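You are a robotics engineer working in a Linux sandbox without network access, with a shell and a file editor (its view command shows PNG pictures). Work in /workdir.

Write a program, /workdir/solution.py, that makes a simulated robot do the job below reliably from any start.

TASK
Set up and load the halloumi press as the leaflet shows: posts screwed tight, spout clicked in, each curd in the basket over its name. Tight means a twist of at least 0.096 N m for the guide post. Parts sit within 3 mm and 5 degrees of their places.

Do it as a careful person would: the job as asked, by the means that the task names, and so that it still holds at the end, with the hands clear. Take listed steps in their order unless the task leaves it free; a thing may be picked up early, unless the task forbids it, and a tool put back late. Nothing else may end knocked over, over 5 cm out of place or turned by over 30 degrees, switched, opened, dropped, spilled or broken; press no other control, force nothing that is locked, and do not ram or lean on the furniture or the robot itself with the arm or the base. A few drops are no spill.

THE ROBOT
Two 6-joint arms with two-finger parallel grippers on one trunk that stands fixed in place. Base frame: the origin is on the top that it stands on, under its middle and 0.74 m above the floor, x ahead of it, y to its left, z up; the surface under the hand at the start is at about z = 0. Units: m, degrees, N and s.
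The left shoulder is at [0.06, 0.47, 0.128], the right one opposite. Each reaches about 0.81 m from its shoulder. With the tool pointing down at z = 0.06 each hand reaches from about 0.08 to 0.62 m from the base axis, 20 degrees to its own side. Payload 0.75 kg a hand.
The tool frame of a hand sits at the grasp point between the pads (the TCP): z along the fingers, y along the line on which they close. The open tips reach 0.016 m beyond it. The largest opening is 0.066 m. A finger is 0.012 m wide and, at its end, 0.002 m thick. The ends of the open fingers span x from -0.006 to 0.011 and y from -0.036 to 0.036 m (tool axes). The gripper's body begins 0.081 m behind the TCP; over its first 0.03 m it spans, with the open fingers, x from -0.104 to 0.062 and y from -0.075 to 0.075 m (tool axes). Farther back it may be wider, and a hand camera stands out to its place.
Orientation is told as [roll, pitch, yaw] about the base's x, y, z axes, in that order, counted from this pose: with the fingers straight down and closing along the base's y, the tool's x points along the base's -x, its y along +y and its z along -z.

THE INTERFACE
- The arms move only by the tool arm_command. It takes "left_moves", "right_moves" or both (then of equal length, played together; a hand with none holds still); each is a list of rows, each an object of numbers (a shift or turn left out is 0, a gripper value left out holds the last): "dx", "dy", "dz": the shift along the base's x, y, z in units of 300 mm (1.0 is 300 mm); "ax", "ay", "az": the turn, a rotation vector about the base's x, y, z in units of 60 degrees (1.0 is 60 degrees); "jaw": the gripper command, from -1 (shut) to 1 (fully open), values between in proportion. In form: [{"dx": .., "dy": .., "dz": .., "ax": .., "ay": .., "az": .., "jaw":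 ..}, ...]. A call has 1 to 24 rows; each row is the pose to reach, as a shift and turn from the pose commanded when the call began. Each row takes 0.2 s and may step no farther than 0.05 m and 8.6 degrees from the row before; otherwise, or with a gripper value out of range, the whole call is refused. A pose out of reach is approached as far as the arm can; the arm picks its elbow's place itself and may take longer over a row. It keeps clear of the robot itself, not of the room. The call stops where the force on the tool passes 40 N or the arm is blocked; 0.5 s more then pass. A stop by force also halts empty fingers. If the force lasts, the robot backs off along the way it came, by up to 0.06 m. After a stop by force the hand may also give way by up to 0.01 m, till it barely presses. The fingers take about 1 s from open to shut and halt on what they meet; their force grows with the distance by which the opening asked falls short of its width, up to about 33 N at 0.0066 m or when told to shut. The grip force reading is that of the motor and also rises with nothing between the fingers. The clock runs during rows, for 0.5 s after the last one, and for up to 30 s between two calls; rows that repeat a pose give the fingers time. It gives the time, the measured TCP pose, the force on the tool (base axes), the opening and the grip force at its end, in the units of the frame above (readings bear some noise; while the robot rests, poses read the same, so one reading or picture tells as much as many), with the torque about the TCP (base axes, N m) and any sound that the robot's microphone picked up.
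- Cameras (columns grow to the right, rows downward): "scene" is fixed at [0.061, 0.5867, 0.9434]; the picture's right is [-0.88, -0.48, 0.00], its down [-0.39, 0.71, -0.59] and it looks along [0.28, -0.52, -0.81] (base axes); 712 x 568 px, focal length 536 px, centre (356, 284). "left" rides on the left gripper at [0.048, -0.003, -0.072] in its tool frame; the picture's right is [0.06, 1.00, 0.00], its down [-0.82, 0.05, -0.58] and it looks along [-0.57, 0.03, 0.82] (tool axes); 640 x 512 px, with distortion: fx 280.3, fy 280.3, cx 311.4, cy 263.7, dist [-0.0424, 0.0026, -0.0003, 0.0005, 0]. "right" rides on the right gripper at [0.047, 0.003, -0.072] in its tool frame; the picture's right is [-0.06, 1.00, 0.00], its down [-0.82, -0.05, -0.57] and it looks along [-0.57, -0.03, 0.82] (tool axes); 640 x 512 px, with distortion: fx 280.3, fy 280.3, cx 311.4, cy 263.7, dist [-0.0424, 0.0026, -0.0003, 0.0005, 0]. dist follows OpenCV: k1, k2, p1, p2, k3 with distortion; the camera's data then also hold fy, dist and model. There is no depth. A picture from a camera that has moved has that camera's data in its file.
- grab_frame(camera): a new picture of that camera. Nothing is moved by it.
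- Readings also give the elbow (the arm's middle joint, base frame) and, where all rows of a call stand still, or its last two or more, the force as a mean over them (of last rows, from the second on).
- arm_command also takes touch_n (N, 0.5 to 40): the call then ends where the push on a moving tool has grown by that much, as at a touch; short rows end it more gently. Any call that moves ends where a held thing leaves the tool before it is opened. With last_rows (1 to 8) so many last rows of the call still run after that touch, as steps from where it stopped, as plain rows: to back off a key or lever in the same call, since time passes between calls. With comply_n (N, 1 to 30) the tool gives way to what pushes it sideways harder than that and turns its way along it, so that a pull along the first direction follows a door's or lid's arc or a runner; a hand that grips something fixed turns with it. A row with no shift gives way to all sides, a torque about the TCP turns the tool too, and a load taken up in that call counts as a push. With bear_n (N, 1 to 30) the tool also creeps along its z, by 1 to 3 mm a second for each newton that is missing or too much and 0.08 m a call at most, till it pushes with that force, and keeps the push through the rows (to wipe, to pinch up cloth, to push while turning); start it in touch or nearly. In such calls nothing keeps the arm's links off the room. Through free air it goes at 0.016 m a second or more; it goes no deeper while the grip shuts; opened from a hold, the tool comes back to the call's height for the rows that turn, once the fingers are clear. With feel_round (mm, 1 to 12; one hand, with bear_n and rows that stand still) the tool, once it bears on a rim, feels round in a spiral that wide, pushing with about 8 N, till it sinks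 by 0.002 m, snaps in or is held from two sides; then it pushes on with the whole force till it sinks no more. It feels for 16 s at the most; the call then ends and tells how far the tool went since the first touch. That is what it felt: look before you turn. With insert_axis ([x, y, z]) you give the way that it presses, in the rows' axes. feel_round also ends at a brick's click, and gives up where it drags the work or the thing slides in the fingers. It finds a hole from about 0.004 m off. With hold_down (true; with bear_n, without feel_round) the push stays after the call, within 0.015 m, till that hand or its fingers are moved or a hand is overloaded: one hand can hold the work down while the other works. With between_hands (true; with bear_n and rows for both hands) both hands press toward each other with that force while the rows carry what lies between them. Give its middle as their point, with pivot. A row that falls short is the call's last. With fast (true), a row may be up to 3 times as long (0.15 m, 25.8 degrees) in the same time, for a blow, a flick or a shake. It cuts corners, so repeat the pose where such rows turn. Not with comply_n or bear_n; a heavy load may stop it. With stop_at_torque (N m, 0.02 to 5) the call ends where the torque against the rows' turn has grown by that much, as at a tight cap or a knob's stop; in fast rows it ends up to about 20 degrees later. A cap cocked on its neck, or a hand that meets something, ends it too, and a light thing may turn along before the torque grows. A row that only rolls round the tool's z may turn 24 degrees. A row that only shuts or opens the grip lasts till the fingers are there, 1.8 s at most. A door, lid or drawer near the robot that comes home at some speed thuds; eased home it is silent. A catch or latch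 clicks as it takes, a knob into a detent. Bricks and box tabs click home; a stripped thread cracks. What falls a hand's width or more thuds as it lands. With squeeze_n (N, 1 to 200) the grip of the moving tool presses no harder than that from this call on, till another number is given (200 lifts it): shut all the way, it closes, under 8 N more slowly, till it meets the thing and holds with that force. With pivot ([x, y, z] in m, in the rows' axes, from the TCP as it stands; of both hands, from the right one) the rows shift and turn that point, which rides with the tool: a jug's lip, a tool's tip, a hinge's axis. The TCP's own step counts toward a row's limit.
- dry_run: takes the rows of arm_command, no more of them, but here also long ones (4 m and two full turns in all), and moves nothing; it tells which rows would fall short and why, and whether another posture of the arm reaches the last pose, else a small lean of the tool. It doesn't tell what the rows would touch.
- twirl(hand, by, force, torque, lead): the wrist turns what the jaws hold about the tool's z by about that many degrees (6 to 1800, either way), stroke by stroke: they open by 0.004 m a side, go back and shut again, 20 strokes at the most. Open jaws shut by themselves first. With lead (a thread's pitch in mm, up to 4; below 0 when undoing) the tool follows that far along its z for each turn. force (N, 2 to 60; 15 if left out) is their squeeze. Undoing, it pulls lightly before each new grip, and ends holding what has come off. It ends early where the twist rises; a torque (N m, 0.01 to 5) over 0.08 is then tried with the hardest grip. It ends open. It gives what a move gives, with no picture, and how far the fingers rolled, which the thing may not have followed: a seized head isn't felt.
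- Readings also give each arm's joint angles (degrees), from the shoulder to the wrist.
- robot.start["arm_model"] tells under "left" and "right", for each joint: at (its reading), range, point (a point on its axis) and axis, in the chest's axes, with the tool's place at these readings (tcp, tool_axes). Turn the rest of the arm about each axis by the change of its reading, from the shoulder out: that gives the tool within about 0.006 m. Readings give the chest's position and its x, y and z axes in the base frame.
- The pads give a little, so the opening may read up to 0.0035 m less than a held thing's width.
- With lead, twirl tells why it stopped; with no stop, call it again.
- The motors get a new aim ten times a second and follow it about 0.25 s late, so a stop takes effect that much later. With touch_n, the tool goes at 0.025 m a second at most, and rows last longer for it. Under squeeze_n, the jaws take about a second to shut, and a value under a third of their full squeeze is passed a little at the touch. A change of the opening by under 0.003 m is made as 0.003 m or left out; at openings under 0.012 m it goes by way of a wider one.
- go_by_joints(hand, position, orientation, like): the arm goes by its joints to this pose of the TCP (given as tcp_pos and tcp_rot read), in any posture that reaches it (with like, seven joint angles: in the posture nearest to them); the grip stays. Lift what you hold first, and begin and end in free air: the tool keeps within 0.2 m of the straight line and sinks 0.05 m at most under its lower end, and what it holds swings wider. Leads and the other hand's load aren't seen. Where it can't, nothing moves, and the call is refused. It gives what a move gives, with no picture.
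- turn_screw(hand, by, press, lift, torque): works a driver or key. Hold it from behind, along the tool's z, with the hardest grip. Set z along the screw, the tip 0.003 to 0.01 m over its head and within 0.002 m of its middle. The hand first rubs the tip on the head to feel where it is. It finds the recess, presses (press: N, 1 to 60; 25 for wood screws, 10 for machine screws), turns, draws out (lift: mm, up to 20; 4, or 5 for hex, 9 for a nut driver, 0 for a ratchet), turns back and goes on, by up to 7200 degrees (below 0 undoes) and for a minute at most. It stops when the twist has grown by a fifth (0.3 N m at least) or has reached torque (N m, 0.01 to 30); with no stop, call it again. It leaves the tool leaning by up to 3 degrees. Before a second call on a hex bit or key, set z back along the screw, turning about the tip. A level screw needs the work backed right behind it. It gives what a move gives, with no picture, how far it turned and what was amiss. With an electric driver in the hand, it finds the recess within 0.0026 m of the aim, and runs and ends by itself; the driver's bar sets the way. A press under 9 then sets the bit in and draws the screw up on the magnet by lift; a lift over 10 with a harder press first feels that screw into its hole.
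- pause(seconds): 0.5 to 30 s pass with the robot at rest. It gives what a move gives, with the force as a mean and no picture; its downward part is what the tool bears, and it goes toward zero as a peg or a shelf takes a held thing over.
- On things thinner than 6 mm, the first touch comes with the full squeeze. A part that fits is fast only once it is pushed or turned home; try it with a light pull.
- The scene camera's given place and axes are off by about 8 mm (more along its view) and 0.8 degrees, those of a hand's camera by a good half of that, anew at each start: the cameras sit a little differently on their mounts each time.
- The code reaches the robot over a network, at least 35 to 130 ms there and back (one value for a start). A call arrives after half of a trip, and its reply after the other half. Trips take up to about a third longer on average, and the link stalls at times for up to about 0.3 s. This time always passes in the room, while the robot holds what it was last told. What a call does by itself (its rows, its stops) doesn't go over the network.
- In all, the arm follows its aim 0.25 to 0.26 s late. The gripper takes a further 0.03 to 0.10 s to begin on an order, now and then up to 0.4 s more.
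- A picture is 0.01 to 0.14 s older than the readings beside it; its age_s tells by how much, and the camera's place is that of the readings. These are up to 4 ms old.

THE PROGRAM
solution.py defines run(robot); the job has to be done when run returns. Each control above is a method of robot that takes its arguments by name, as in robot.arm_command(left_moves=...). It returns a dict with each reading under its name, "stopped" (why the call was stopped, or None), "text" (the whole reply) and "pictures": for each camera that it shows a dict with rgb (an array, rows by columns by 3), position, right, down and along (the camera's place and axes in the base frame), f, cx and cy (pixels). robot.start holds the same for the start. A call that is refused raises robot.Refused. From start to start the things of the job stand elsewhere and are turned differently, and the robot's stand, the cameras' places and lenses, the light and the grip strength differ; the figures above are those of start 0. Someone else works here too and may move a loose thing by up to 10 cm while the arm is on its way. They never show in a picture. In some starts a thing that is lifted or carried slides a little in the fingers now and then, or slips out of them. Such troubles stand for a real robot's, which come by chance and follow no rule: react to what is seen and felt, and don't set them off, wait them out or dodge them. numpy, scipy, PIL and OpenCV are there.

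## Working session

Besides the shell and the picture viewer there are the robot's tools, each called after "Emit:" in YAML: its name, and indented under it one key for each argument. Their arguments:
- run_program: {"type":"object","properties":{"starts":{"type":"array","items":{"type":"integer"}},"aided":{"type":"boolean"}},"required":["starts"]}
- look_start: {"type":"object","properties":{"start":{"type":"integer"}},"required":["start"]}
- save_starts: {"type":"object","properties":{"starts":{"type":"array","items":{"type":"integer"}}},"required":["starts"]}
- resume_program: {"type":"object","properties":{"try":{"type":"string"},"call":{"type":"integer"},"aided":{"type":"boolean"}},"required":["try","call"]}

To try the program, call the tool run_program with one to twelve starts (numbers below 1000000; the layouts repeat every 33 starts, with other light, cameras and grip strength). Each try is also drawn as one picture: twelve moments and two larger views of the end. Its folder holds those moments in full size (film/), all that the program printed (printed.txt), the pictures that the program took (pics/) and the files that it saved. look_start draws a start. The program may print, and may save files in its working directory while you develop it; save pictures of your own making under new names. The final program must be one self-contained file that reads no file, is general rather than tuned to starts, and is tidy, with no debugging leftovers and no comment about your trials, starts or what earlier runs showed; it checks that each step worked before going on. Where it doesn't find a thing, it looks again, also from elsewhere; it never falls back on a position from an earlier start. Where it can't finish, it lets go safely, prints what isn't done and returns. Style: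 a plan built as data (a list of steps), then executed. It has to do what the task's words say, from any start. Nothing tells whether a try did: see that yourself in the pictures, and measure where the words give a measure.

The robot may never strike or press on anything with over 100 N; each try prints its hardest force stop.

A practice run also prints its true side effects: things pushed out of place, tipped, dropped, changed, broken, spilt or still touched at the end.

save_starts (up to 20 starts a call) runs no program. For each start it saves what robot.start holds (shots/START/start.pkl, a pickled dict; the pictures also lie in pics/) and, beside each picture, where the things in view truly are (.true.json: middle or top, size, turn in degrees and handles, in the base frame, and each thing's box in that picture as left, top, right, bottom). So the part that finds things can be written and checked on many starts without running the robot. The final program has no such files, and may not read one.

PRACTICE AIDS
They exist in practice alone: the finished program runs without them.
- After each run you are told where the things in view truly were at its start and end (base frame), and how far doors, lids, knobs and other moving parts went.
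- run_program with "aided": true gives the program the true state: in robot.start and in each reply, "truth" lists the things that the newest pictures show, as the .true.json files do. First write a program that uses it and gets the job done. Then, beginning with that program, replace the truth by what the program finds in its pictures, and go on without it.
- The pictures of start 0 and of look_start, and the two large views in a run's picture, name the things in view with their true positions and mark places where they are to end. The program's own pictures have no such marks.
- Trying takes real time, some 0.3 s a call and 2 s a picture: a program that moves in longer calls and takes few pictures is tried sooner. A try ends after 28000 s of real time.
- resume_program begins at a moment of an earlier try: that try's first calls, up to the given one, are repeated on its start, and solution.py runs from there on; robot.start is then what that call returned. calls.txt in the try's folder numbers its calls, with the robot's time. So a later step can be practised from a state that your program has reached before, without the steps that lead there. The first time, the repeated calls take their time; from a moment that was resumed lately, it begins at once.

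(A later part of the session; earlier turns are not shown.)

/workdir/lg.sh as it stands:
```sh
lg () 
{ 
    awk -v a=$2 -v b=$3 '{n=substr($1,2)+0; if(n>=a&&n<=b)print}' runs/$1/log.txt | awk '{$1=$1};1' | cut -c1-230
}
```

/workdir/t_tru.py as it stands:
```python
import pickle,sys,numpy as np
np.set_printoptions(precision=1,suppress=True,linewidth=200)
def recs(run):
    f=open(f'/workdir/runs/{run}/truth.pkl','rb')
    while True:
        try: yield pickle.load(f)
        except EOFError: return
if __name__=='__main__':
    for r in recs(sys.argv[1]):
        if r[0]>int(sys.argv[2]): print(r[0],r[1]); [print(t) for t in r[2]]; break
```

```bash
cd /workdir && cat > t_tr2.py <<'EOF'
# truth offsets of stack parts from their rings, through time
from t_tru import *
for run in sys.argv[1:]:
    print(run); last=None
    for n,step,T in recs(run):
        if step is None or step<12: continue
        b=[t for t in T if t['name']=='draining board']
        if not b: continue
        B=[np.array(t['centre'][:2]) for t in T if t['name']=='rush basket' and t['centre'][2]>.1]
        h=np.radians(b[0]['yaw']+90); R=np.array([[np.cos(h),np.sin(h)],[-np.sin(h),np.cos(h)]]); c=np.array(b[0]['centre'][:2])
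        row={}
        for t in T:
            if t['name'] in('curd follower','press beam') and abs(t['centre'][2]-(.148 if 'curd' in t['name'] else .19))<.003:
                p=R@(np.array(t['centre'][:2])-c)*1e3-[39.75,0]
                y=min((99,33,-33,-99),key=lambda y:abs(y-p[1])) if 'curd' in t['name'] else 0
                row[y]=np.r_[p-[0,y]]
        if len(row)>=4 and step>=15:
            s=' '.join('%d:(%.1f %.1f)'%(y,*row[y]) for y in (99,33,-33,-99,0) if y in row)
            if s!=last: print('  ',n,step,s,'board',b[0]['centre'][:2],b[0]['yaw'])
            last=s
EOF
python3 t_tr2.py 032_start7 032_start18 032_start13 032_start24 032_start6
```

```text
032_start7
   1352 15 99:(0.7 0.8) 33:(-0.4 0.5) -33:(-0.6 -1.0) -99:(0.4 -0.6) board [0.399, 0.056] -83.0
   1355 15 99:(0.7 0.8) 33:(-0.4 0.5) -33:(-0.6 -1.0) -99:(-0.6 -0.5) board [0.399, 0.056] -83.0
   1356 15 99:(0.7 0.8) 33:(-0.4 0.5) -33:(-0.6 -1.0) -99:(-0.5 0.5) board [0.399, 0.056] -83.0
   1360 15 99:(0.7 0.8) 33:(-0.4 0.5) -33:(-0.6 -1.0) -99:(0.4 -0.6) board [0.399, 0.056] -83.0
   1366 15 99:(0.7 0.8) 33:(-0.4 0.5) -33:(-0.6 -1.0) -99:(-0.5 0.5) board [0.399, 0.056] -83.0
   1457 16 99:(0.7 0.8) 33:(-0.4 0.5) -33:(-0.6 -1.0) -99:(-0.5 0.5) 0:(0.4 -0.9) board [0.399, 0.056] -83.0
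   1497 17 99:(-0.2 1.9) 33:(-0.3 1.4) -33:(-0.5 -0.0) -99:(-0.5 0.5) 0:(0.4 -0.9) board [0.399, 0.056] -83.0
   1498 17 99:(-0.2 1.9) 33:(-0.1 2.4) -33:(-0.5 -0.0) -99:(-0.5 0.5) 0:(-0.4 0.2) board [0.399, 0.056] -83.0
   1499 17 99:(0.8 1.8) 33:(-0.3 1.4) -33:(0.5 -0.2) -99:(-0.6 -0.5) 0:(0.6 0.1) board [0.399, 0.056] -83.0
   1501 17 99:(0.8 1.8) 33:(-0.3 1.4) -33:(0.5 -0.2) -99:(0.4 -0.6) 0:(0.6 0.1) board [0.399, 0.056] -83.0
   1535 18 99:(0.8 1.8) 33:(-0.3 1.4) -33:(0.5 -0.2) -99:(-0.6 -0.5) 0:(0.6 0.1) board [0.399, 0.056] -83.0
   1536 18 99:(1.0 2.8) 33:(0.9 2.3) -33:(0.6 0.8) -99:(0.5 0.4) 0:(1.7 1.0) board [0.399, 0.056] -83.0
   1537 18 99:(1.0 2.8) 33:(-0.1 2.4) -33:(0.6 0.8) -99:(-0.5 0.5) 0:(0.7 1.1) board [0.399, 0.056] -83.0
   1538 18 99:(1.0 2.8) 33:(-0.1 2.4) -33:(0.6 0.8) -99:(0.5 0.4) 0:(0.7 1.1) board [0.399, 0.056] -83.0
032_start18
   1467 15 99:(0.5 -0.3) 33:(-1.3 -1.3) -33:(-1.2 -0.3) -99:(-2.0 -0.4) board [0.42, 0.049] -91.0
   1565 16 99:(0.5 -0.3) 33:(-1.3 -1.3) -33:(-1.2 -0.3) -99:(-2.0 -1.4) 0:(-0.7 -1.3) board [0.42, 0.049] -91.0
   1566 16 99:(-0.5 -0.3) 33:(-1.3 -1.3) -33:(-1.2 -0.3) -99:(-2.0 -1.4) 0:(-0.7 -1.3) board [0.42, 0.049] -91.0
   1603 17 99:(-0.5 -0.3) 33:(-1.3 -1.3) -33:(-1.2 -0.3) -99:(-2.0 -1.4) 0:(-0.7 -0.3) board [0.42, 0.049] -91.0
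   1604 17 99:(0.5 0.7) 33:(-1.3 -1.3) -33:(-1.2 0.7) -99:(-2.0 -1.4) 0:(-0.7 -0.3) board [0.42, 0.049] -91.0
   1605 17 99:(0.5 0.7) 33:(-1.3 -1.3) -33:(-1.2 -0.3) -99:(-2.0 -1.4) 0:(-0.7 -0.3) board [0.42, 0.049] -91.0
   1631 18 99:(0.5 0.7) 33:(-1.3 -1.3) -33:(-1.2 -0.3) -99:(-1.0 -1.3) 0:(-0.7 -0.3) board [0.42, 0.049] -91.0
   1643 18 99:(0.5 0.7) 33:(-1.3 -1.3) -33:(-1.2 -0.3) -99:(-2.0 -1.4) 0:(-0.7 -0.3) board [0.42, 0.049] -91.0
   1644 18 99:(-0.5 0.7) 33:(-1.3 -1.3) -33:(-1.2 -0.3) -99:(-2.0 -1.4) 0:(-0.7 -0.3) board [0.42, 0.049] -91.0
   1645 18 99:(0.5 0.7) 33:(-1.3 -1.3) -33:(-1.2 0.7) -99:(-2.0 -1.4) 0:(-0.7 -0.3) board [0.42, 0.049] -91.0
032_start13
   1275 15 99:(0.2 0.0) 33:(-0.8 -1.0) -33:(-0.8 0.0) -99:(-0.8 0.0) board [0.458, 0.063] -90.0
   1278 15 99:(0.2 0.0) 33:(-0.8 -1.0) -33:(-0.8 0.0) -99:(-1.8 0.0) board [0.458, 0.063] -90.0
   1279 15 99:(0.2 0.0) 33:(-0.8 -1.0) -33:(-0.8 0.0) -99:(-0.8 0.0) board [0.458, 0.063] -90.0
   1385 16 99:(-0.8 0.0) 33:(-0.8 -1.0) -33:(-1.8 0.0) -99:(-0.8 0.0) 0:(-0.8 0.0) board [0.458, 0.063] -90.0
   1386 16 99:(-0.8 0.0) 33:(-0.8 -1.0) -33:(-1.8 0.0) -99:(-1.8 0.0) 0:(-0.8 0.0) board [0.458, 0.063] -90.0
   1387 16 99:(-0.8 1.0) 33:(-0.8 -1.0) -33:(-1.8 0.0) -99:(-0.8 0.0) 0:(0.2 -1.0) board [0.458, 0.063] -90.0
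   1388 16 99:(-0.8 1.0) 33:(-0.8 -1.0) -33:(-1.8 0.0) -99:(-1.8 0.0) 0:(0.2 -1.0) board [0.458, 0.063] -90.0
   1389 16 99:(-0.8 0.0) 33:(-0.8 -1.0) -33:(-1.8 1.0) -99:(-1.8 0.0) 0:(0.2 -1.0) board [0.458, 0.063] -90.0
   1390 16 99:(-0.8 1.0) 33:(-0.8 0.0) -33:(-1.8 1.0) -99:(-1.8 0.0) 0:(0.2 -1.0) board [0.458, 0.063] -90.0
   1425 17 99:(-0.8 1.0) 33:(-0.8 0.0) -99:(-1.8 0.0) 0:(0.2 -1.0) board [0.458, 0.063] -90.0
   1438 17 99:(-0.8 1.0) 33:(-0.8 0.0) -33:(-1.8 1.0) -99:(-1.8 0.0) 0:(0.2 -1.0) board [0.458, 0.063] -90.0
   1451 17 99:(-1.8 1.0) 33:(-0.8 -1.0) -33:(-1.8 0.0) -99:(-1.8 0.0) 0:(-0.8 -1.0) board [0.458, 0.063] -90.0
   1452 17 99:(-1.8 0.0) 33:(-0.8 -1.0) -33:(-1.8 0.0) -99:(-1.8 0.0) 0:(-0.8 -2.0) board [0.458, 0.063] -90.0
   1453 17 99:(-0.8 1.0) 33:(-0.8 -1.0) -33:(-1.8 0.0) -99:(-1.8 0.0) 0:(-0.8 -1.0) board [0.458, 0.063] -90.0
   1491 18 99:(-0.8 1.0) 33:(-0.8 0.0) -33:(-1.8 0.0) -99:(-1.8 0.0) 0:(-0.8 -1.0) board [0.458, 0.063] -90.0
   1492 18 99:(-0.8 1.0) 33:(-0.8 0.0) -33:(-1.8 1.0) -99:(-1.8 0.0) 0:(-0.8 -1.0) board [0.458, 0.063] -90.0
   1493 18 99:(-0.8 1.0) 33:(-0.8 0.0) -33:(-1.8 1.0) -99:(-1.8 -1.0) 0:(-0.8 -1.0) board [0.458, 0.063] -90.0
   1494 18 99:(-0.8 1.0) 33:(-0.8 0.0) -33:(-1.8 1.0) -99:(-1.8 0.0) 0:(0.2 -1.0) board [0.458, 0.063] -90.0
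032_start24
   1415 15 99:(1.0 -0.2) 33:(0.2 -1.4) -33:(0.6 0.4) -99:(-0.2 0.2) board [0.449, 0.016] -85.0
   1416 15 99:(1.0 -0.2) 33:(0.2 -1.4) -33:(0.6 0.4) -99:(-1.3 -0.7) board [0.449, 0.016] -85.0
   1417 15 99:(1.0 -0.2) 33:(0.2 -1.4) -33:(0.6 0.4) -99:(-0.2 0.2) board [0.449, 0.016] -85.0
   1418 15 99:(1.0 -0.2) 33:(0.2 -1.4) -33:(0.6 0.4) -99:(-1.2 0.3) board [0.449, 0.016] -85.0
   1419 15 99:(1.0 -0.2) 33:(0.2 -1.4) -33:(0.6 0.4) -99:(-0.3 -0.8) board [0.449, 0.016] -85.0
   1420 15 99:(1.0 -0.2) 33:(0.2 -1.4) -33:(0.6 0.4) -99:(0.7 -0.9) board [0.449, 0.016] -85.0
   1421 15 99:(1.0 -0.2) 33:(0.2 -1.4) -33:(0.6 0.4) -99:(-0.2 0.2) board [0.449, 0.016] -85.0
   1422 15 99:(1.0 -0.2) 33:(0.2 -1.4) -33:(0.6 0.4) -99:(0.7 -0.9) board [0.449, 0.016] -85.0
   1542 16 99:(1.0 -0.2) 33:(0.2 -1.4) -33:(0.6 0.4) -99:(0.7 -0.9) 0:(-0.5 0.6) board [0.449, 0.016] -85.0
   1543 16 99:(1.0 -0.2) 33:(0.2 -1.4) -33:(0.6 0.4) -99:(0.7 -0.9) 0:(0.3 -1.5) board [0.449, 0.016] -85.0
   1544 16 99:(1.0 -0.2) 33:(0.2 -1.4) -33:(0.6 0.4) -99:(0.7 -0.9) 0:(0.4 -0.5) board [0.449, 0.016] -85.0
   1545 16 99:(1.0 -0.2) 33:(0.2 -1.4) -33:(-0.4 0.4) -99:(-0.3 -0.8) 0:(0.4 -0.5) board [0.449, 0.016] -85.0
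   1546 16 99:(0.1 0.9) 33:(0.2 -1.4) -33:(-0.4 1.4) -99:(-0.3 -0.8) 0:(0.4 -0.5) board [0.449, 0.016] -85.0
   1547 16 99:(0.0 -0.1) 33:(0.2 -1.4) -33:(-0.4 0.4) -99:(-0.3 -0.8) 0:(0.4 -0.5) board [0.449, 0.016] -85.0
   1584 17 99:(1.1 0.8) 33:(0.2 -0.4) -33:(-0.4 1.4) -99:(-0.3 -0.8) 0:(0.4 0.5) board [0.449, 0.016] -85.0
   1588 17 99:(0.1 0.9) 33:(0.2 -0.4) -33:(-0.4 1.4) -99:(-0.3 -0.8) 0:(0.4 0.5) board [0.449, 0.016] -85.0
   1589 17 99:(1.1 0.8) 33:(0.2 -0.4) -33:(-0.4 1.4) -99:(-0.3 -0.8) 0:(0.4 0.5) board [0.449, 0.016] -85.0
032_start6
   1217 15 99:(-2.0 1.4) 33:(-1.1 1.3) -33:(-1.3 -1.7) -99:(-2.5 -0.7) board [0.42, 0.059] -89.0
   1218 15 99:(-2.0 1.4) 33:(-1.1 1.3) -33:(-1.3 -1.7) -99:(-1.5 -0.7) board [0.42, 0.059] -89.0
   1219 15 99:(-2.0 1.4) 33:(-1.1 1.3) -33:(-1.3 -1.7) -99:(-2.5 -0.7) board [0.42, 0.059] -89.0
   1220 15 99:(-2.0 1.4) 33:(-1.1 1.3) -33:(-1.3 -1.7) -99:(-0.5 0.3) board [0.42, 0.059] -89.0
   1221 15 99:(-2.0 1.4) 33:(-1.1 1.3) -33:(-1.3 -1.7) -99:(-2.5 -0.7) board [0.42, 0.059] -89.0
   1222 15 99:(-2.0 1.4) 33:(-1.1 1.3) -33:(-1.3 -1.7) -99:(-1.5 0.3) board [0.42, 0.059] -89.0
   1223 15 99:(-2.0 1.4) 33:(-1.1 1.3) -33:(-1.3 -1.7) -99:(-1.5 -1.7) board [0.42, 0.059] -89.0
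   1224 15 99:(-2.0 1.4) 33:(-1.1 1.3) -33:(-1.3 -1.7) -99:(-1.5 0.3) board [0.42, 0.059] -89.0
   1225 15 99:(-2.0 1.4) 33:(-1.1 1.3) -33:(-1.3 -1.7) -99:(-1.5 -0.7) board [0.42, 0.059] -89.0
   1620 16 99:(-2.0 1.4) 33:(-1.1 1.3) -33:(-1.3 -1.7) -99:(-1.5 -0.7) 0:(-1.7 0.3) board [0.42, 0.059] -89.0
   1656 17 99:(-1.0 1.3) 33:(-1.1 1.3) -33:(-1.3 -0.7) -99:(-1.5 -0.7) 0:(-1.7 1.3) board [0.42, 0.059] -89.0
   1657 17 99:(-1.0 1.3) 33:(-1.1 1.3) -33:(-1.3 -1.7) -99:(-1.5 -0.7) 0:(-1.7 1.3) board [0.42, 0.059] -89.0
   1658 17 99:(-1.0 1.3) 33:(-1.1 1.3) -33:(-1.3 -1.7) -99:(-1.5 -0.7) 0:(-1.7 0.3) board [0.42, 0.059] -89.0
   1659 17 99:(-1.0 1.3) 33:(-1.1 1.3) -33:(-1.3 -1.7) -99:(-1.5 -0.7) 0:(-1.7 1.3) board [0.42, 0.059] -89.0
   1660 17 99:(-1.0 1.3) 33:(-1.1 1.3) -33:(-1.3 -1.7) -99:(-1.5 -0.7) 0:(-0.7 1.3) board [0.42, 0.059] -89.0
   1685 18 99:(-1.0 -1.7) 33:(-1.2 -1.7) -33:(-0.4 -3.7) -99:(-0.5 -3.7) 0:(-0.8 -1.7) board [0.42, 0.063] -89.0
```

```bash
cd /workdir && for s in 7 18 13 24; do echo == $s; grep "PLACE\|=== STEP 1[2-9]\|DONE" runs/032_start$s/log.txt | awk '/STEP 12/{f=1} f' | grep -v "=== STEP" | awk '{$1=$1};1' | cut -c1-120; done
```

```text
== 7
[1112] PLACE curd [ 1.4 -0.7 0.5 0.1 -0.1 -0. ] misfit 0.54 board [438.5 65.4] 7.47
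[1157] PLACE follower [-0.7 1. 0.5 -0.2 -0.1 -0. ] misfit 0.44 board [438.6 64.9] 7.45
[1166] PLACE curd [ 0.2 -1.1 0.3 0.1 -0.1 0. ] misfit 0.38 board [438.3 65.3] 7.35
[1202] PLACE follower [-0.8 0.5 0.4 0.1 0. -0. ] misfit 0.34 board [438.8 65.3] 7.48
[1211] PLACE curd [-0.2 -1.1 0.7 0. 0. -0. ] misfit 0.44 board [438.6 65.4] 7.53
[1249] PLACE follower [ 1.2 -3. 0.4 -0.1 -0.1 -0. ] misfit 1.10 board [438.9 65. ] 7.48
[1265] PLACE follower [ 1.1 -3. 0.5 -0.2 0. -0. ] misfit 1.09 board [438.5 65.2] 7.50
[1319] PLACE follower [-0.5 -1. 0.6 -0. 0.2 0. ] misfit 0.43 board [438.7 65.5] 7.42
[1332] PLACE curd [-1. 0.2 -0.6 -0.1 0. -0. ] misfit 0.35 board [438.4 65.4] 7.53
[1380] PLACE follower [ 0.1 -0.2 0.3 0.1 0.2 0. ] misfit 0.11 board [438.5 65. ] 7.53
[1390] PLACE follower [-0.6 0.4 0.3 0.1 0.2 0. ] misfit 0.26 board [438.9 65. ] 7.45
[1397] PLACE follower [-0.7 0.2 0.2 0.3 0.1 -0. ] misfit 0.24 board [438.9 65.2] 7.46
[1407] PLACE follower [-0.4 -1.1 0.5 -0.1 0.1 0. ] misfit 0.43 board [438.5 65.7] 7.45
[1419] PLACE follower [ 0.1 -0.2 0.1 0. 0.1 -0. ] misfit 0.08 board [438.6 65.1] 7.40
[1469] PLACE beam [ 0.2 -1.3 -0.6 0.1 0.3 -0.2] misfit 0.31 board [438.4 65.3] 7.45
[1506] PLACE weight [ 0.9 -1.5 -0.6 -0.2 -0. 0. ] misfit 0.42 board [438.5 65.8] 7.43
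[1547] PLACE weight [-0.3 1.8 -0.8 0.2 -0.3 -0. ] misfit 0.44 board [438.7 65.5] 7.45
[1547] DONE
[1560] PLACE follower [-0.5 2.6 -0.2 -0.7 1.9 -0. ] misfit 0.87 board [438.4 65.4] 7.34
[1577] PLACE follower [-1.4 2. 0.2 -0.6 2. -0. ] misfit 0.81 board [438.6 65.2] 7.41
[1592] PLACE follower [ 0.5 1.1 -0.6 0.1 0.1 0. ] misfit 0.40 board [438.5 64.7] 7.39
[1602] PLACE follower [-0.1 -0.3 -0.5 -0.1 -0. 0. ] misfit 0.13 board [438.4 65.2] 7.50
[1620] PLACE curd [ 1.1 -0.4 -0.9 0. 0. -0. ] misfit 0.41 board [438.1 65.4] 7.58
[1637] PLACE curd [-1.1 0.4 -1.1 -0. -0. 0. ] misfit 0.41 board [437.8 65.2] 7.62
[1654] PLACE cup [ 0.2 -0.6 -0.1 -0.2 -0.2 0. ] misfit 0.15 board [438.9 65.4] 7.68
[1667] PLACE spout [-0.6 0.1 -0.1 1.1 -0.2 -0.2] misfit 0.22 board [438.7 65.1] 7.51
== 18
[1200] PLACE curd [ 0.3 0.2 -0.3 -0. -0. 0. ] misfit 0.13 board [456.5 49. ] -0.88
[1249] PLACE follower [ 2.3 -1.5 -0.5 0.2 0.1 -0. ] misfit 0.91 board [456.5 48.9] -0.96
[1268] PLACE follower [ 2.1 -1.3 0.1 -0.1 0.2 0. ] misfit 0.83 board [456.4 49.3] -0.98
[1317] PLACE follower [0.8 0. 0.1 0.1 0.1 0. ] misfit 0.27 board [456.5 49.1] -0.97
[1327] PLACE curd [-0.9 -1.8 -0.4 -0.1 -0. -0. ] misfit 0.67 board [456.6 49.3] -0.91
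[1367] PLACE follower [-0.9 -1.4 0. -0.2 0.1 0. ] misfit 0.53 board [456.5 49.1] -0.97
[1381] PLACE curd [ 0.1 -0. -0.2 0.1 0. 0. ] misfit 0.04 board [456.5 48.9] -0.99
[1422] PLACE follower [ 0. 0.2 0.1 -0.1 -0.1 -0. ] misfit 0.09 board [456.5 49.1] -0.84
[1438] PLACE curd [-0.4 -1.5 -1.1 0.1 -0.1 0. ] misfit 0.54 board [456.6 49. ] -1.06
[1481] PLACE follower [-0.3 -0.4 -0.1 -0.1 0.1 0. ] misfit 0.19 board [456.6 49. ] -0.89
[1490] PLACE follower [ 0.9 -0.3 -0.4 0.2 0. -0. ] misfit 0.32 board [456.6 49. ] -0.96
[1499] PLACE follower [-0.7 -1.7 -0.1 -0.1 0.1 -0. ] misfit 0.61 board [456.5 49.5] -0.86
[1509] PLACE follower [ 0.1 -0. 0.1 0. 0.1 -0. ] misfit 0.05 board [456.7 49.2] -0.93
[1519] PLACE follower [-0.4 -0.6 -0.2 -0.1 0.1 -0. ] misfit 0.24 board [456.8 49. ] -0.93
[1577] PLACE beam [ 0.5 -0.5 -1.3 0. 0. -0.3] misfit 0.27 board [456.1 49.1] -0.93
[1614] PLACE weight [ 0.8 -0. -1.1 0.1 0. -0. ] misfit 0.27 board [456.6 49.5] -0.85
[1661] PLACE weight [-0.1 0.6 -1.2 0.1 0. 0. ] misfit 0.23 board [456.4 49. ] -0.85
[1661] DONE
[1671] PLACE follower [ 1.2 0.2 -0.4 -0. -0.1 -0. ] misfit 0.40 board [456.5 49. ] -0.97
[1684] PLACE follower [ 0. -1. -1.6 -0. 0.3 0. ] misfit 0.42 board [456.4 49.3] -1.02
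[1700] PLACE follower [ 0.3 0.2 0.1 -0. -0. -0. ] misfit 0.13 board [456.3 49.4] -0.94
[1714] PLACE follower [-0.4 -1. -0.5 0.1 0. -0. ] misfit 0.37 board [456.4 49. ] -0.87
[1728] PLACE curd [ 0.1 0.3 -1.2 -0.2 0. -0. ] misfit 0.22 board [456.4 48.7] -1.05
[1742] PLACE curd [-0.7 -1.8 -0.7 0.2 -0.2 0. ] misfit 0.64 board [456.4 49. ] -0.89
[1756] PLACE cup [ 0.7 -0.7 0.8 0.2 0.3 0. ] misfit 0.33 board [456.5 49.3] -0.80
[1773] PLACE spout [-0.1 0.3 -0.4 0.2 -0.1 0.7] misfit 0.15 board [456.4 49.2] -0.86
== 13
[1086] PLACE curd [ 0.1 -1.1 0.2 0. -0. 0. ] misfit 0.38 board [495.4 65.2] -0.09
[1129] PLACE follower [-0.2 0.1 0.2 -0.1 0.2 0. ] misfit 0.11 board [495.6 63.7] -0.03
[1137] PLACE curd [-0.5 -1. 0. -0.1 -0. -0. ] misfit 0.37 board [495.6 64. ] -0.13
[1187] PLACE follower [-0.1 -0.9 0.4 -0. 0.2 0. ] misfit 0.34 board [495.8 64.1] -0.01
[1195] PLACE curd [-0.7 -0.5 -0. 0. -0.2 0. ] misfit 0.27 board [495.9 63. ] -0.06
[1238] PLACE follower [-0.4 0.1 0.4 -0.1 0.2 0. ] misfit 0.19 board [495.5 63.9] -0.19
[1253] PLACE curd [-0.5 -0.1 -0.2 0. -0.1 -0. ] misfit 0.17 board [495.5 63.4] -0.00
[1296] PLACE follower [ 0.1 0.5 0.5 0.1 -0.1 -0. ] misfit 0.24 board [495.8 64.6] -0.01
[1306] PLACE follower [-0.5 0.3 1. 0.3 0.1 -0. ] misfit 0.38 board [495.6 63.1] 0.05
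[1315] PLACE follower [ 0.2 -0.8 0.4 -0.1 0.3 -0. ] misfit 0.29 board [495.1 63.8] -0.06
[1330] PLACE follower [-0.2 0. 0.6 -0.1 0.3 -0. ] misfit 0.20 board [495.5 64.9] -0.12
[1342] PLACE follower [0.1 0.5 0.3 0.2 0.2 0. ] misfit 0.18 board [495.9 64.8] -0.16
[1400] PLACE beam [ 0.4 -0.4 -0.3 0. -0.2 0.1] misfit 0.14 board [495.4 64. ] -0.24
[1463] PLACE weight [-0.8 -1.9 0.3 -0. 0. 0. ] misfit 0.50 board [495.2 63.5] 0.08
[1507] PLACE weight [ 0.5 -0.9 -0.4 0. -0.1 -0. ] misfit 0.24 board [495.3 63.1] 0.01
[1507] DONE
[1517] PLACE follower [-0.7 1.7 -0.1 -1.6 2.9 0. ] misfit 0.67 board [495.5 62.8] -0.01
[1525] PLACE follower [-0.5 -0.5 1. 0. 0. 0. ] misfit 0.39 board [495.4 65.4] -0.08
[1534] PLACE follower [-0.3 0.5 -0.3 1.6 1.3 -0. ] misfit 0.41 board [495.6 63.4] 0.01
[1544] PLACE follower [-0.1 0.3 -0.4 0.1 0.1 0. ] misfit 0.13 board [495.3 63.4] -0.02
[1553] PLACE curd [-0.2 -0.7 -0.5 0.1 -0. -0. ] misfit 0.26 board [495.5 62.9] -0.05
[1566] PLACE curd [-0.6 -0.2 -0.8 0.3 -0.1 0. ] misfit 0.24 board [495.4 63.5] -0.12
[1580] PLACE cup [ 0.5 0.3 0.3 0.1 -0.1 -0. ] misfit 0.17 board [496.2 63.7] 0.12
[1591] PLACE spout [-0. 0.2 0.1 0.1 -0. 0.7] misfit 0.14 board [496.4 62.7] -0.06
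== 24
[1066] PLACE curd [ 0.2 -0.5 0.4 -0. -0.1 0. ] misfit 0.22 board [483.3 22.4] 5.28
[1109] PLACE follower [ 2.6 -1.7 0.8 -0.1 -0.1 -0. ] misfit 1.08 board [483. 22.8] 5.32
[1129] PLACE follower [ 2.8 -1.9 0.6 -0. 0.1 0. ] misfit 1.15 board [483.1 22.3] 5.35
[1197] PLACE follower [ 0.2 0.2 0.9 -0. -0.2 0. ] misfit 0.31 board [482.6 22.4] 5.27
[1209] PLACE curd [-0.7 -0.6 0.4 0. -0. 0. ] misfit 0.34 board [483.4 22.7] 5.34
[1254] PLACE follower [ 0.3 -1.2 0.6 -0.1 0. 0. ] misfit 0.45 board [483. 22.8] 5.32
[1265] PLACE curd [ 0.4 -1.1 0.3 0. -0. -0. ] misfit 0.40 board [483.2 22.6] 5.32
[1305] PLACE follower [ 2. -2.9 0.3 0.1 -0.1 -0. ] misfit 1.18 board [483.1 23. ] 5.39
[1320] PLACE follower [ 1.9 -2.8 0.4 0.3 -0. 0. ] misfit 1.14 board [482.9 22.4] 5.29
[1378] PLACE follower [ 0.3 0.6 0.5 -0. -0. 0. ] misfit 0.29 board [483. 23.] 5.41
[1391] PLACE curd [ 0.4 -0.3 0. -0. -0. -0. ] misfit 0.18 board [483.2 22.4] 5.32
[1437] PLACE follower [ 0.8 -0.7 0.2 0.1 -0.2 0. ] misfit 0.35 board [483. 22.3] 5.26
[1451] PLACE follower [ 0.3 0.1 0.8 0. -0.1 -0. ] misfit 0.29 board [482.7 22.5] 5.24
[1465] PLACE follower [ 0.4 -1.1 0.5 -0.1 0.1 0. ] misfit 0.44 board [482.8 22.4] 5.25
[1479] PLACE follower [ 0.3 0.7 0.6 0. 0. -0. ] misfit 0.33 board [483.1 22.6] 5.34
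[1491] PLACE follower [ 0.8 -0.7 0.3 0.1 -0.1 0. ] misfit 0.36 board [483. 23.2] 5.32
[1559] PLACE beam [-0. -0.1 -0.3 0. -0.5 0.1] misfit 0.11 board [482.9 22.7] 5.30
[1602] PLACE weight [ 0.4 -0.3 0.1 0.2 -0.4 -0. ] misfit 0.13 board [482.9 22.2] 5.35
[1643] PLACE weight [ 0.6 1.3 -0.1 0.1 -0.3 -0. ] misfit 0.33 board [482.7 22.4] 5.25
[1643] DONE
[1653] PLACE follower [ 0.2 1.2 0.1 -0.1 0.1 -0. ] misfit 0.40 board [482.4 22.7] 5.45
[1668] PLACE follower [0.2 0.1 0. 0.3 0.1 0. ] misfit 0.07 board [482.4 22.5] 5.24
[1679] PLACE follower [-0.1 1.8 0.3 -0. 0. 0. ] misfit 0.62 board [483. 22.2] 5.21
[1692] PLACE follower [ 0.3 -0.2 0.1 0.1 -0. 0. ] misfit 0.13 board [483. 22.7] 5.34
[1708] PLACE curd [-0.4 -0.3 -0.5 0.2 -0. -0. ] misfit 0.19 board [482.4 22.7] 5.16
[1714] PLACE curd [-0.1 -0.3 -1.3 0.1 0.1 0. ] misfit 0.24 board [482.8 22.2] 5.27
[1720] PLACE cup [ 0.6 -0.7 0.2 0.2 -0.1 0. ] misfit 0.23 board [483. 22.4] 5.23
[1737] PLACE spout [ 0.3 0.4 0.1 -0.1 -0.1 0.3] misfit 0.12 board [482.9 22.6] 5.36
```

```bash
cd /workdir && . ./lg.sh; lg 032_start7 1425 1547 | grep -v "merit\|SAVED"
```

```text
[1427] sight beam found 0.82 moved [ 0.1 -0.2 -0.2 0. 0. 0. ]
[1428] settle [ 0.5 -0.4 0.3] -> [ 0.5 -0.4 0.3 -0. 0. 0.1] in 0
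[1429] sight beam found 0.84 moved [ 0.2 -0. 0.3 0. 0. -0. ]
[1430] settle [-0.1 -0.5 -1.5] -> [-0.1 -0.5 -1.5 -0.2 0. 0. ] in 0
[1431] grip w 35.4 f 29.2 F [-0.4 -1. -0.4] M [0.04, -0.12, -0.09]
[1433] fit_in_hand beam found 0.92 moved [-0.3 0.2 0.5 0.2 -0. -0.2]
[1437] fit_in_hand beam found 0.97 moved [ 0.5 0.3 0.1 0.1 -0.1 -0. ]
[1437] aim board found 0.82 moved [ 0.1 -0.3 0.3 -0. -0. 0. ]
[1440] settle [-1.1 -1.4 -9.4] -> [-0. 0.5 -0.6 -0. 0.2 -0.2] in 3
[1457] lower to 0: 0.6 lateral [-0.9 0. -0.3 0.3 0.5 -0.5 0.3 -0.5 -0.4 -0.5 0. 0.8 0.2 0.3 0.1 0.1 0.5 -0.5 0.9 0.3 0.4 -0. -0.5 0.2 0.3 0.1 -0.5 0.8 -0. -0.4 -0.4 0. 0. 1.1] z [ 0.3 0.1 2.2 0.2 -0.3 0.3 0.9 1.9 1.4 -0.1 -0.2 0.5
[1469] measure board found 0.85 moved [-0.3 0.1 -0.1 -0. -0. 0. ]
[1469] measure board found 0.86 moved [-0.2 -0.2 -0.5 0. 0. -0. ]
[1469] measure board found 0.84 moved [ 0.1 0. -0.1 -0. -0. 0. ]
[1469] measure beam found 0.89 moved [ 0.3 -1.2 -0.6 0. 0.3 -0.2]
[1469] PLACE beam [ 0.2 -1.3 -0.6 0.1 0.3 -0.2] misfit 0.31 board [438.4 65.3] 7.45
[1469] === STEP 17 weight
[1469] weight [ 128.6 -228.2 14.9] left tilt 40/40 pinch [ 0. 0. 22.] cost 6.9 -> [429.9 130.7 179.7] final
[1478] sight weight found 0.92 moved [ 0.9 -0.6 -0.3 -0. -0. 0. ]
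[1480] settle [-1. 0.7 -0.3] -> [ 0.4 -0.6 0.2 -0.3 -0.1 0.2] in 1
[1481] sight weight found 0.94 moved [ 0. 0.4 0. -0. -0. 0. ]
[1484] settle [ 0.3 1.9 -3.1] -> [-0.5 -0.7 -0.7 -0.5 0.2 -0. ] in 2
[1485] grip w 49.6 f 28.8 F [0.2 3.2 0. ] M [-0.23, -0.03, 0.05]
[1487] fit_in_hand weight found 0.92 moved [-0.2 -0.1 -0.6 0. -0.3 -0. ]
[1491] fit_in_hand weight found 0.85 moved [ 0.4 0.1 0.2 0.1 0.4 -0. ]
[1491] aim board found 0.90 moved [-0.3 -0.2 -0.4 0. 0. 0. ]
[1494] settle [-0.8 -0.1 -9.6] -> [ 0.4 -0.4 -0.1 -0.2 0.1 -0. ] in 3
[1499] lower to 0: -0.2 lateral [ 0.1 0.5 -1.2 0.9 0.6 0.1 0.2 -0.4] z [ 0.7 -0.6 0.4 -0.3] rot [-0. 0.2 0. ] w 49.6 f 29.3 F [ 2.1 -4.7 -1.3] M [0.14, -0.01, 0.05]
[1506] measure board found 0.79 moved [ 0.3 0.6 -0.4 -0. 0. -0. ]
[1506] measure board found 0.79 moved [ 0.1 -0. -0.3 -0. 0. 0. ]
[1506] measure board found 0.83 moved [ 0.1 0.1 -0.4 -0. 0. 0. ]
[1506] measure weight found 0.87 moved [ 1.1 -1.3 -0.6 -0.2 -0.1 0. ]
[1506] PLACE weight [ 0.9 -1.5 -0.6 -0.2 -0. 0. ] misfit 0.42 board [438.5 65.8] 7.43
[1506] === STEP 18 weight
[1506] weight [ 163.3 -315.2 14.9] right tilt 32/32 pinch [-0. -0. 22.] cost 7.5 -> [447.1 0.3 179.7] final
[1512] sight weight found 0.97 moved [ 0.1 -0.6 -1.1 0. -0. 0. ]
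[1513] settle [-0.1 0.5 0.1] -> [-0.1 0.5 0.1 0.2 0. -0.1] in 0
[1514] sight weight found 0.97 moved [-0. 0.1 -0.2 0. 0. -0. ]
[1515] settle [-0.1 0.7 -1.3] -> [-0.1 0.7 -1.3 0.1 -0.2 -0.1] in 0
[1516] grip w 49.6 f 28.8 F [ 0.2 -0.8 -1. ] M [0.06, -0.1, 0.01]
[1518] fit_in_hand weight found 0.93 moved [ 0.4 0.6 -0. -0.1 0.3 0. ]
[1524] fit_in_hand weight found 0.88 moved [-0.6 -0.7 -0.1 -0.1 0.1 0. ]
[1524] aim board found 0.87 moved [-0.3 0.9 -0.6 -0. -0. -0.1]
[1533] settle [ -3.5 4. -12.3] -> [ 0.5 -0.5 0.6 0.4 -0.2 0.1] in 9 trace [ 0.1 0.5 1. -0.7 -0.3 -0.1 0.1 -0.7 -0.7 -0.1 1.2 -0.1 0. -1.2 -1.2 0.9 0.5 -1.7 -1.2 -1.1 -1.4 0.5 -0.5 0.6]
[1537] lower to 0: -0.0 lateral [-0.2 -0.3 0.3 -0.5 -0.7 -0.3] z [-0.3 -0.1 0.1] rot [-0.2 -0.1 -0.1] w 49.6 f 29.0 F [-2.6 -2.2 -5.5] M [0.03, -0.13, -0.12]
[1547] measure board found 0.80 moved [ 0.1 -0.3 -0.2 0. -0. 0. ]
[1547] measure board found 0.79 moved [ 0.1 -0.1 -0.6 0. 0. 0. ]
[1547] measure board found 0.81 moved [-0.1 -0.1 0.3 0. -0. -0. ]
[1547] measure weight found 0.94 moved [-0.5 1.7 -0.8 0.2 -0.3 -0. ]
[1547] PLACE weight [-0.3 1.8 -0.8 0.2 -0.3 -0. ] misfit 0.44 board [438.7 65.5] 7.45
[1547] DONE
```

View /workdir/start0/pics/000_scene.png

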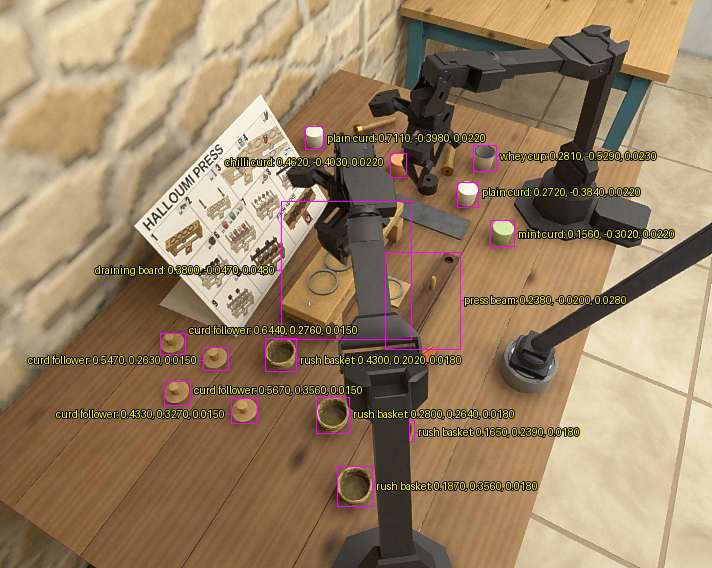

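View /workdir/runs/032_start1/film.png

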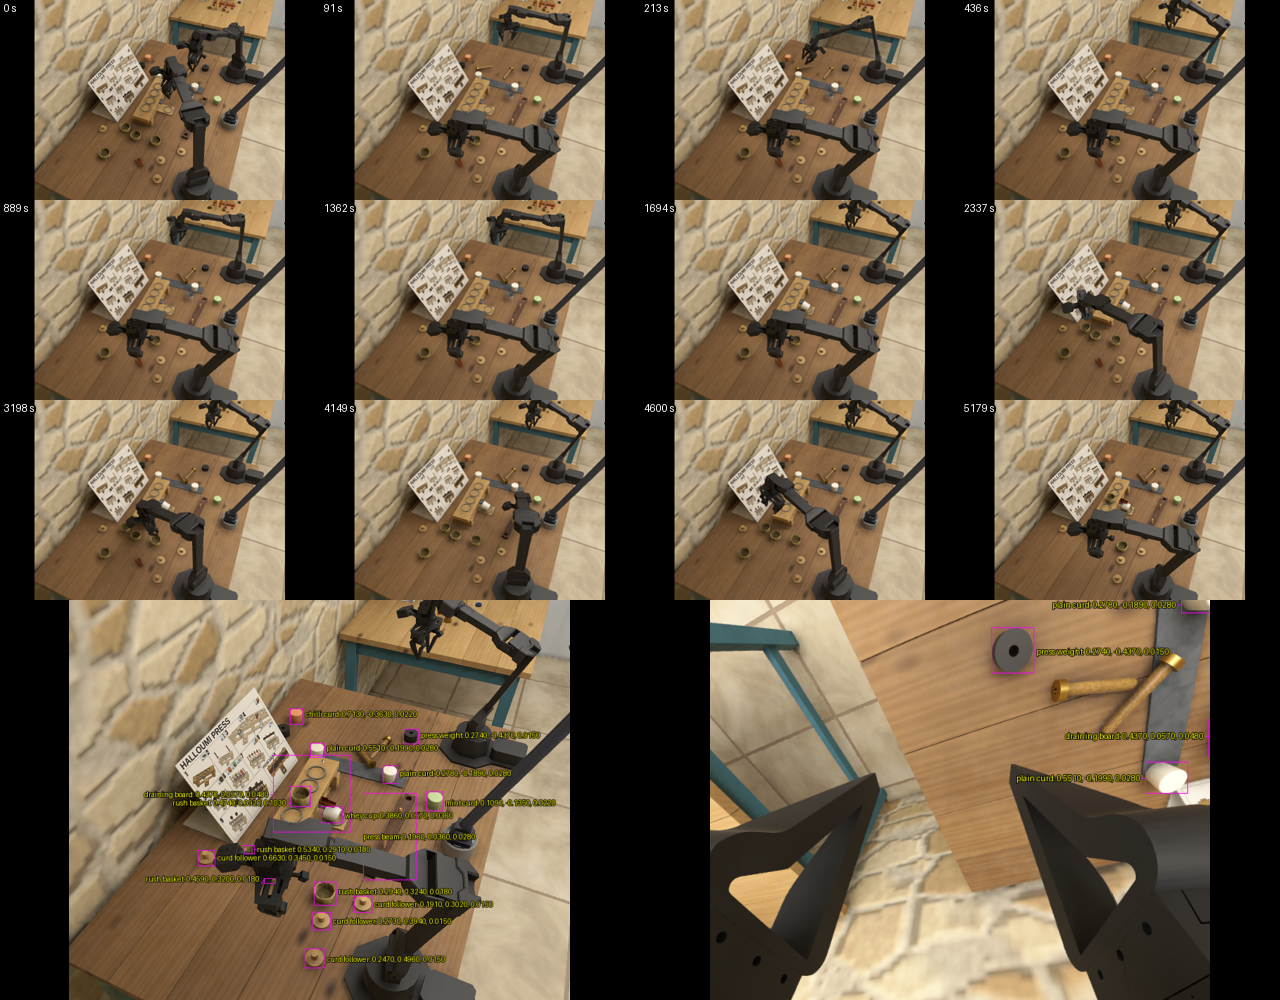

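```bash
cd /workdir && . ./lg.sh; for r in "032_start24 1090 1100" "032_start24 1285 1297" "032_start18 1228 1240" "032_start7 1228 1242" "032_start13 1108 1122"; do echo == $r; lg $r | grep "settle\|lower\|peek\|fit_in\|aim"; done; grep -h "^\[[0-9]*\] follower" runs/032_start{24,18,7,13}/log.txt | cut -c1-130
```

```text
== 032_start24 1090 1100
[1090] settle [-1.5 0.1 0.5] -> [ 0. -0.2 -0.8 -0.4 -0.3 0.1] in 2
[1094] peek held follower 0.85 [ 1.3 -0.5 -0. 0.2 -0.2 -0. ] w 16.8 f 20.5 F [ 9.8 -6.4 4. ] M [-0.01, 0.14, -0.04]
[1096] peek open follower 0.94 [ 1.4 -0.2 -0.1 0. -0.3 -0. ] w 39.8 f 0.0 F [ 0.5 -1.1 -0.8] M [0.02, -0.08, 0.0]
[1098] peek away follower 0.94 [ 1.9 -0.4 -0.1 -0. -0.2 0. ] w 39.8 f 0.0 F [-3.3 2. -1.4] M [-0.02, -0.07, 0.07]
== 032_start24 1285 1297
[1291] settle [ 0.3 -0.9 -10.9] -> [-0.2 0.6 1.3 -0.5 -0.4 -0.3] in 8 trace [ 0.7 -0.3 -1.1 -1.2 1. -2.4 1. -0.2 -0.8 -1.2 0.5 -1.9 -1.1 1.3 -3. -0.6 0.6 -2.9 -0.2 0.6 1.3]
[1292] lower to 0: 0.5 lateral [-0.2 0.5] z [-0.5] rot [-0.1 0.2 0. ] w 16.8 f 18.8 F [ 0.5 -0.5 0.2] M [0.03, -0.06, 0.11]
[1292] settle [-0.2 0.5 0.5] -> [-0.2 0.5 0.5 -0.1 0.2 0. ] in 0
[1296] peek held follower 0.61 [ 0.5 -0.4 0.2 0. 0.1 -0. ] w 16.8 f 19.7 F [ 0.8 -0.9 -0.8] M [-0.07, -0.01, -0.02]
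== 032_start18 1228 1240
[1229] settle [ -1.3 1.8 -10.6] -> [ 0.8 0.1 0.7 -0. 0.2 0.1] in 6 trace [-0.3 0.2 -1.2 0.6 -0.4 -0.4 1.1 -0.6 -0.2 2. -1.3 0.9 0.8 0.1 0.7]
[1232] lower to 0: -0.1 lateral [-0.4 0.3 -1.5 0.8 0.6 -0.3] z [-1.3 -1.1 -1.9] rot [-0.3 -0.1 -0.1] w 16.8 f 19.6 F [-2.1 1.2 -1.1] M [-0.05, -0.02, -0.04]
[1233] settle [ 0.6 -0.3 0.6] -> [ 0.6 0.1 -0.2 -0.2 -0. -0.1] in 1
[1237] peek held follower 0.86 [ 0.8 -1.1 0.2 -0.1 0.3 -0. ] w 16.8 f 19.5 F [ 7.3 -5.5 2.6] M [0.08, 0.1, -0.08]
[1239] peek open follower 0.90 [ 0.8 -1. 0.2 -0.1 0.4 -0. ] w 39.7 f 0.1 F [ 7. -4. 1.3] M [-0.08, -0.02, -0.02]
== 032_start7 1228 1242
[1229] fit_in_hand follower found 0.81 moved [ 1.1 -0.5 2.6 0.1 -1.3 -0. ]
[1229] aim board found 0.88 moved [ 0.3 0.2 -0.8 0. 0. -0.1]
[1231] settle [ 2.5 0.8 -8.7] -> [-0.3 0.1 0.6 0.1 -0.2 -0.1] in 2
[1234] lower to 0: -0.5 lateral [-0.4 0.6 -0.1 -0. -0.8 1.3] z [-0.7 -1. -1.5] rot [0.3 0.1 0.2] w 16.8 f 16.8 F [ 0.9 -0.3 0.6] M [-0.06, 0.01, -0.06]
[1235] settle [-0.8 1.3 1. ] -> [ 0.1 -0.1 0.1 0. -0.2 0.1] in 1
[1239] peek held follower 0.77 [ 0.6 -1.5 0.3 -0.1 0.1 0. ] w 16.8 f 17.0 F [-1.6 2.5 -1.1] M [0.15, 0.08, -0.01]
[1241] peek open follower 0.82 [ 0.5 -1.2 0.1 -0.1 -0.1 -0. ] w 39.8 f 0.1 F [-2.4 3. -1.8] M [-0.04, -0.07, 0.02]
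== 032_start13 1108 1122
[1112] settle [ 1.5 -3.5 -11.4] -> [ 0.4 0.2 0.4 -0.4 0.1 0.1] in 6 trace [ 1.2 -0.8 -1.6 -0.6 0.5 -0. -1.6 0.4 0.8 0.7 -0.5 -1.5 0.4 0.2 0.4]
[1113] lower to 0: 0.5 lateral [-0.4 0. ] z [0.1] rot [-0.7 -0.2 -0. ] w 16.7 f 18.4 F [ 1.3 -0.8 -0.4] M [0.03, -0.01, -0.01]
[1113] settle [-0.4 0. 0.5] -> [-0.4 0. 0.5 -0.7 -0.2 -0. ] in 0
[1117] peek held follower 0.82 [-1. 0.3 0.1 0.1 -0. -0. ] w 16.7 f 17.5 F [-6. 2.9 -3.2] M [-0.03, -0.1, -0.02]
[1119] peek open follower 0.92 [-1. 0.3 0.1 0.1 -0.1 -0. ] w 39.7 f 0.1 F [-1.7 0.8 -1.7] M [0.06, 0.04, -0.11]
[1121] peek away follower 0.86 [-0.8 -0.1 0. -0.1 -0. -0. ] w 39.7 f 0.0 F [-1.4 1.3 -0.7] M [0.11, 0.03, 0.02]
[1066] follower  [447.  366.2  15. ] left tilt 16/16 pinch [ 0.  0. 23.] cost 5.3 -> [474.3 120.7 133.7] final
[1146] follower  [476.6 119.2 149.3] left tilt 16/16 pinch [ 0.  0. 23.] cost 7.0 -> [473.8 120.6 133.7] final
[1209] follower  [524.1 360.7  15. ] left tilt 24/24 pinch [ 0. -0. 23.] cost 5.2 -> [480.   55.2 133.7] final
[1265] follower  [524.8 247.7  15. ] left tilt 32/32 pinch [ 0.  0. 23.] cost 6.5 -> [486.5 -10.8 133.7] final
[1331] follower  [487.9 -12.6 149.1] right tilt 40/40 pinch [ 0. -0. 23.] cost 6.3 -> [485.9 -10.5 133.7] final
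[1391] follower  [222.4 419.6  15. ] left tilt 48/48 pinch [ 0. -0. 23.] cost 11.1 -> [492.6 -76.3 133.7] final
[1200] follower  [362.4 388.6  15. ] left tilt 16/16 pinch [ 0.  0. 23.] cost 4.8 -> [458.2 148.1 133.7] final
[1277] follower  [460.4 146.4 148.8] left tilt 16/16 pinch [ 0.  0. 23.] cost 5.2 -> [458.4 147.9 133.7] final
[1327] follower  [197.  389.5  15. ] left tilt 24/24 pinch [ 0.  0. 23.] cost 5.0 -> [456.6  81.4 133.7] final
[1381] follower  [681.1 362.4  15. ] left tilt 32/32 pinch [ 0.  0. 23.] cost 5.5 -> [456.   15.9 133.7] final
[1438] follower  [717.4 434.5  15. ] left tilt 40/40 pinch [ 0.  0. 23.] cost 6.6 -> [454.6 -50.7 133.7] final
[1112] follower  [458.7 386.4  15. ] left tilt 0/0 pinch [ 0.  0. 23.] cost 4.3 -> [426.3 163.3 133.7] final
[1166] follower  [346.3 495.2  15. ] left tilt 16/16 pinch [ 0.  0. 23.] cost 4.5 -> [434.3  97.5 133.7] final
[1211] follower  [500.1 463.9  15. ] left tilt 24/24 pinch [-0. -0. 23.] cost 5.0 -> [442.8  32.1 133.7] final
[1275] follower  [444.6  29.2 149.2] left tilt 24/24 pinch [-0.  0. 23.] cost 5.2 -> [443.   31.4 133.7] final
[1332] follower  [207.1 472.3  15. ] left tilt 32/32 pinch [ 0.  0. 23.] cost 7.7 -> [450.8 -32.7 133.7] final
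[1086] follower  [276.8 145.4  15. ] left tilt 16/16 pinch [ 0.  0. 23.] cost 5.3 -> [495.6 163.6 133.7] final
[1137] follower  [251.3 368.2  15. ] left tilt 24/24 pinch [-0.  0. 23.] cost 5.0 -> [495.4  96.5 133.7] final
[1195] follower  [661.3 337.9  15. ] left tilt 32/32 pinch [-0.  0. 23.] cost 5.7 -> [495.6  29.7 133.7] final
[1253] follower  [337.1 422.3  15. ] left tilt 40/40 pinch [ 0.  0. 23.] cost 7.1 -> [495.2 -35.7 133.7] final
```

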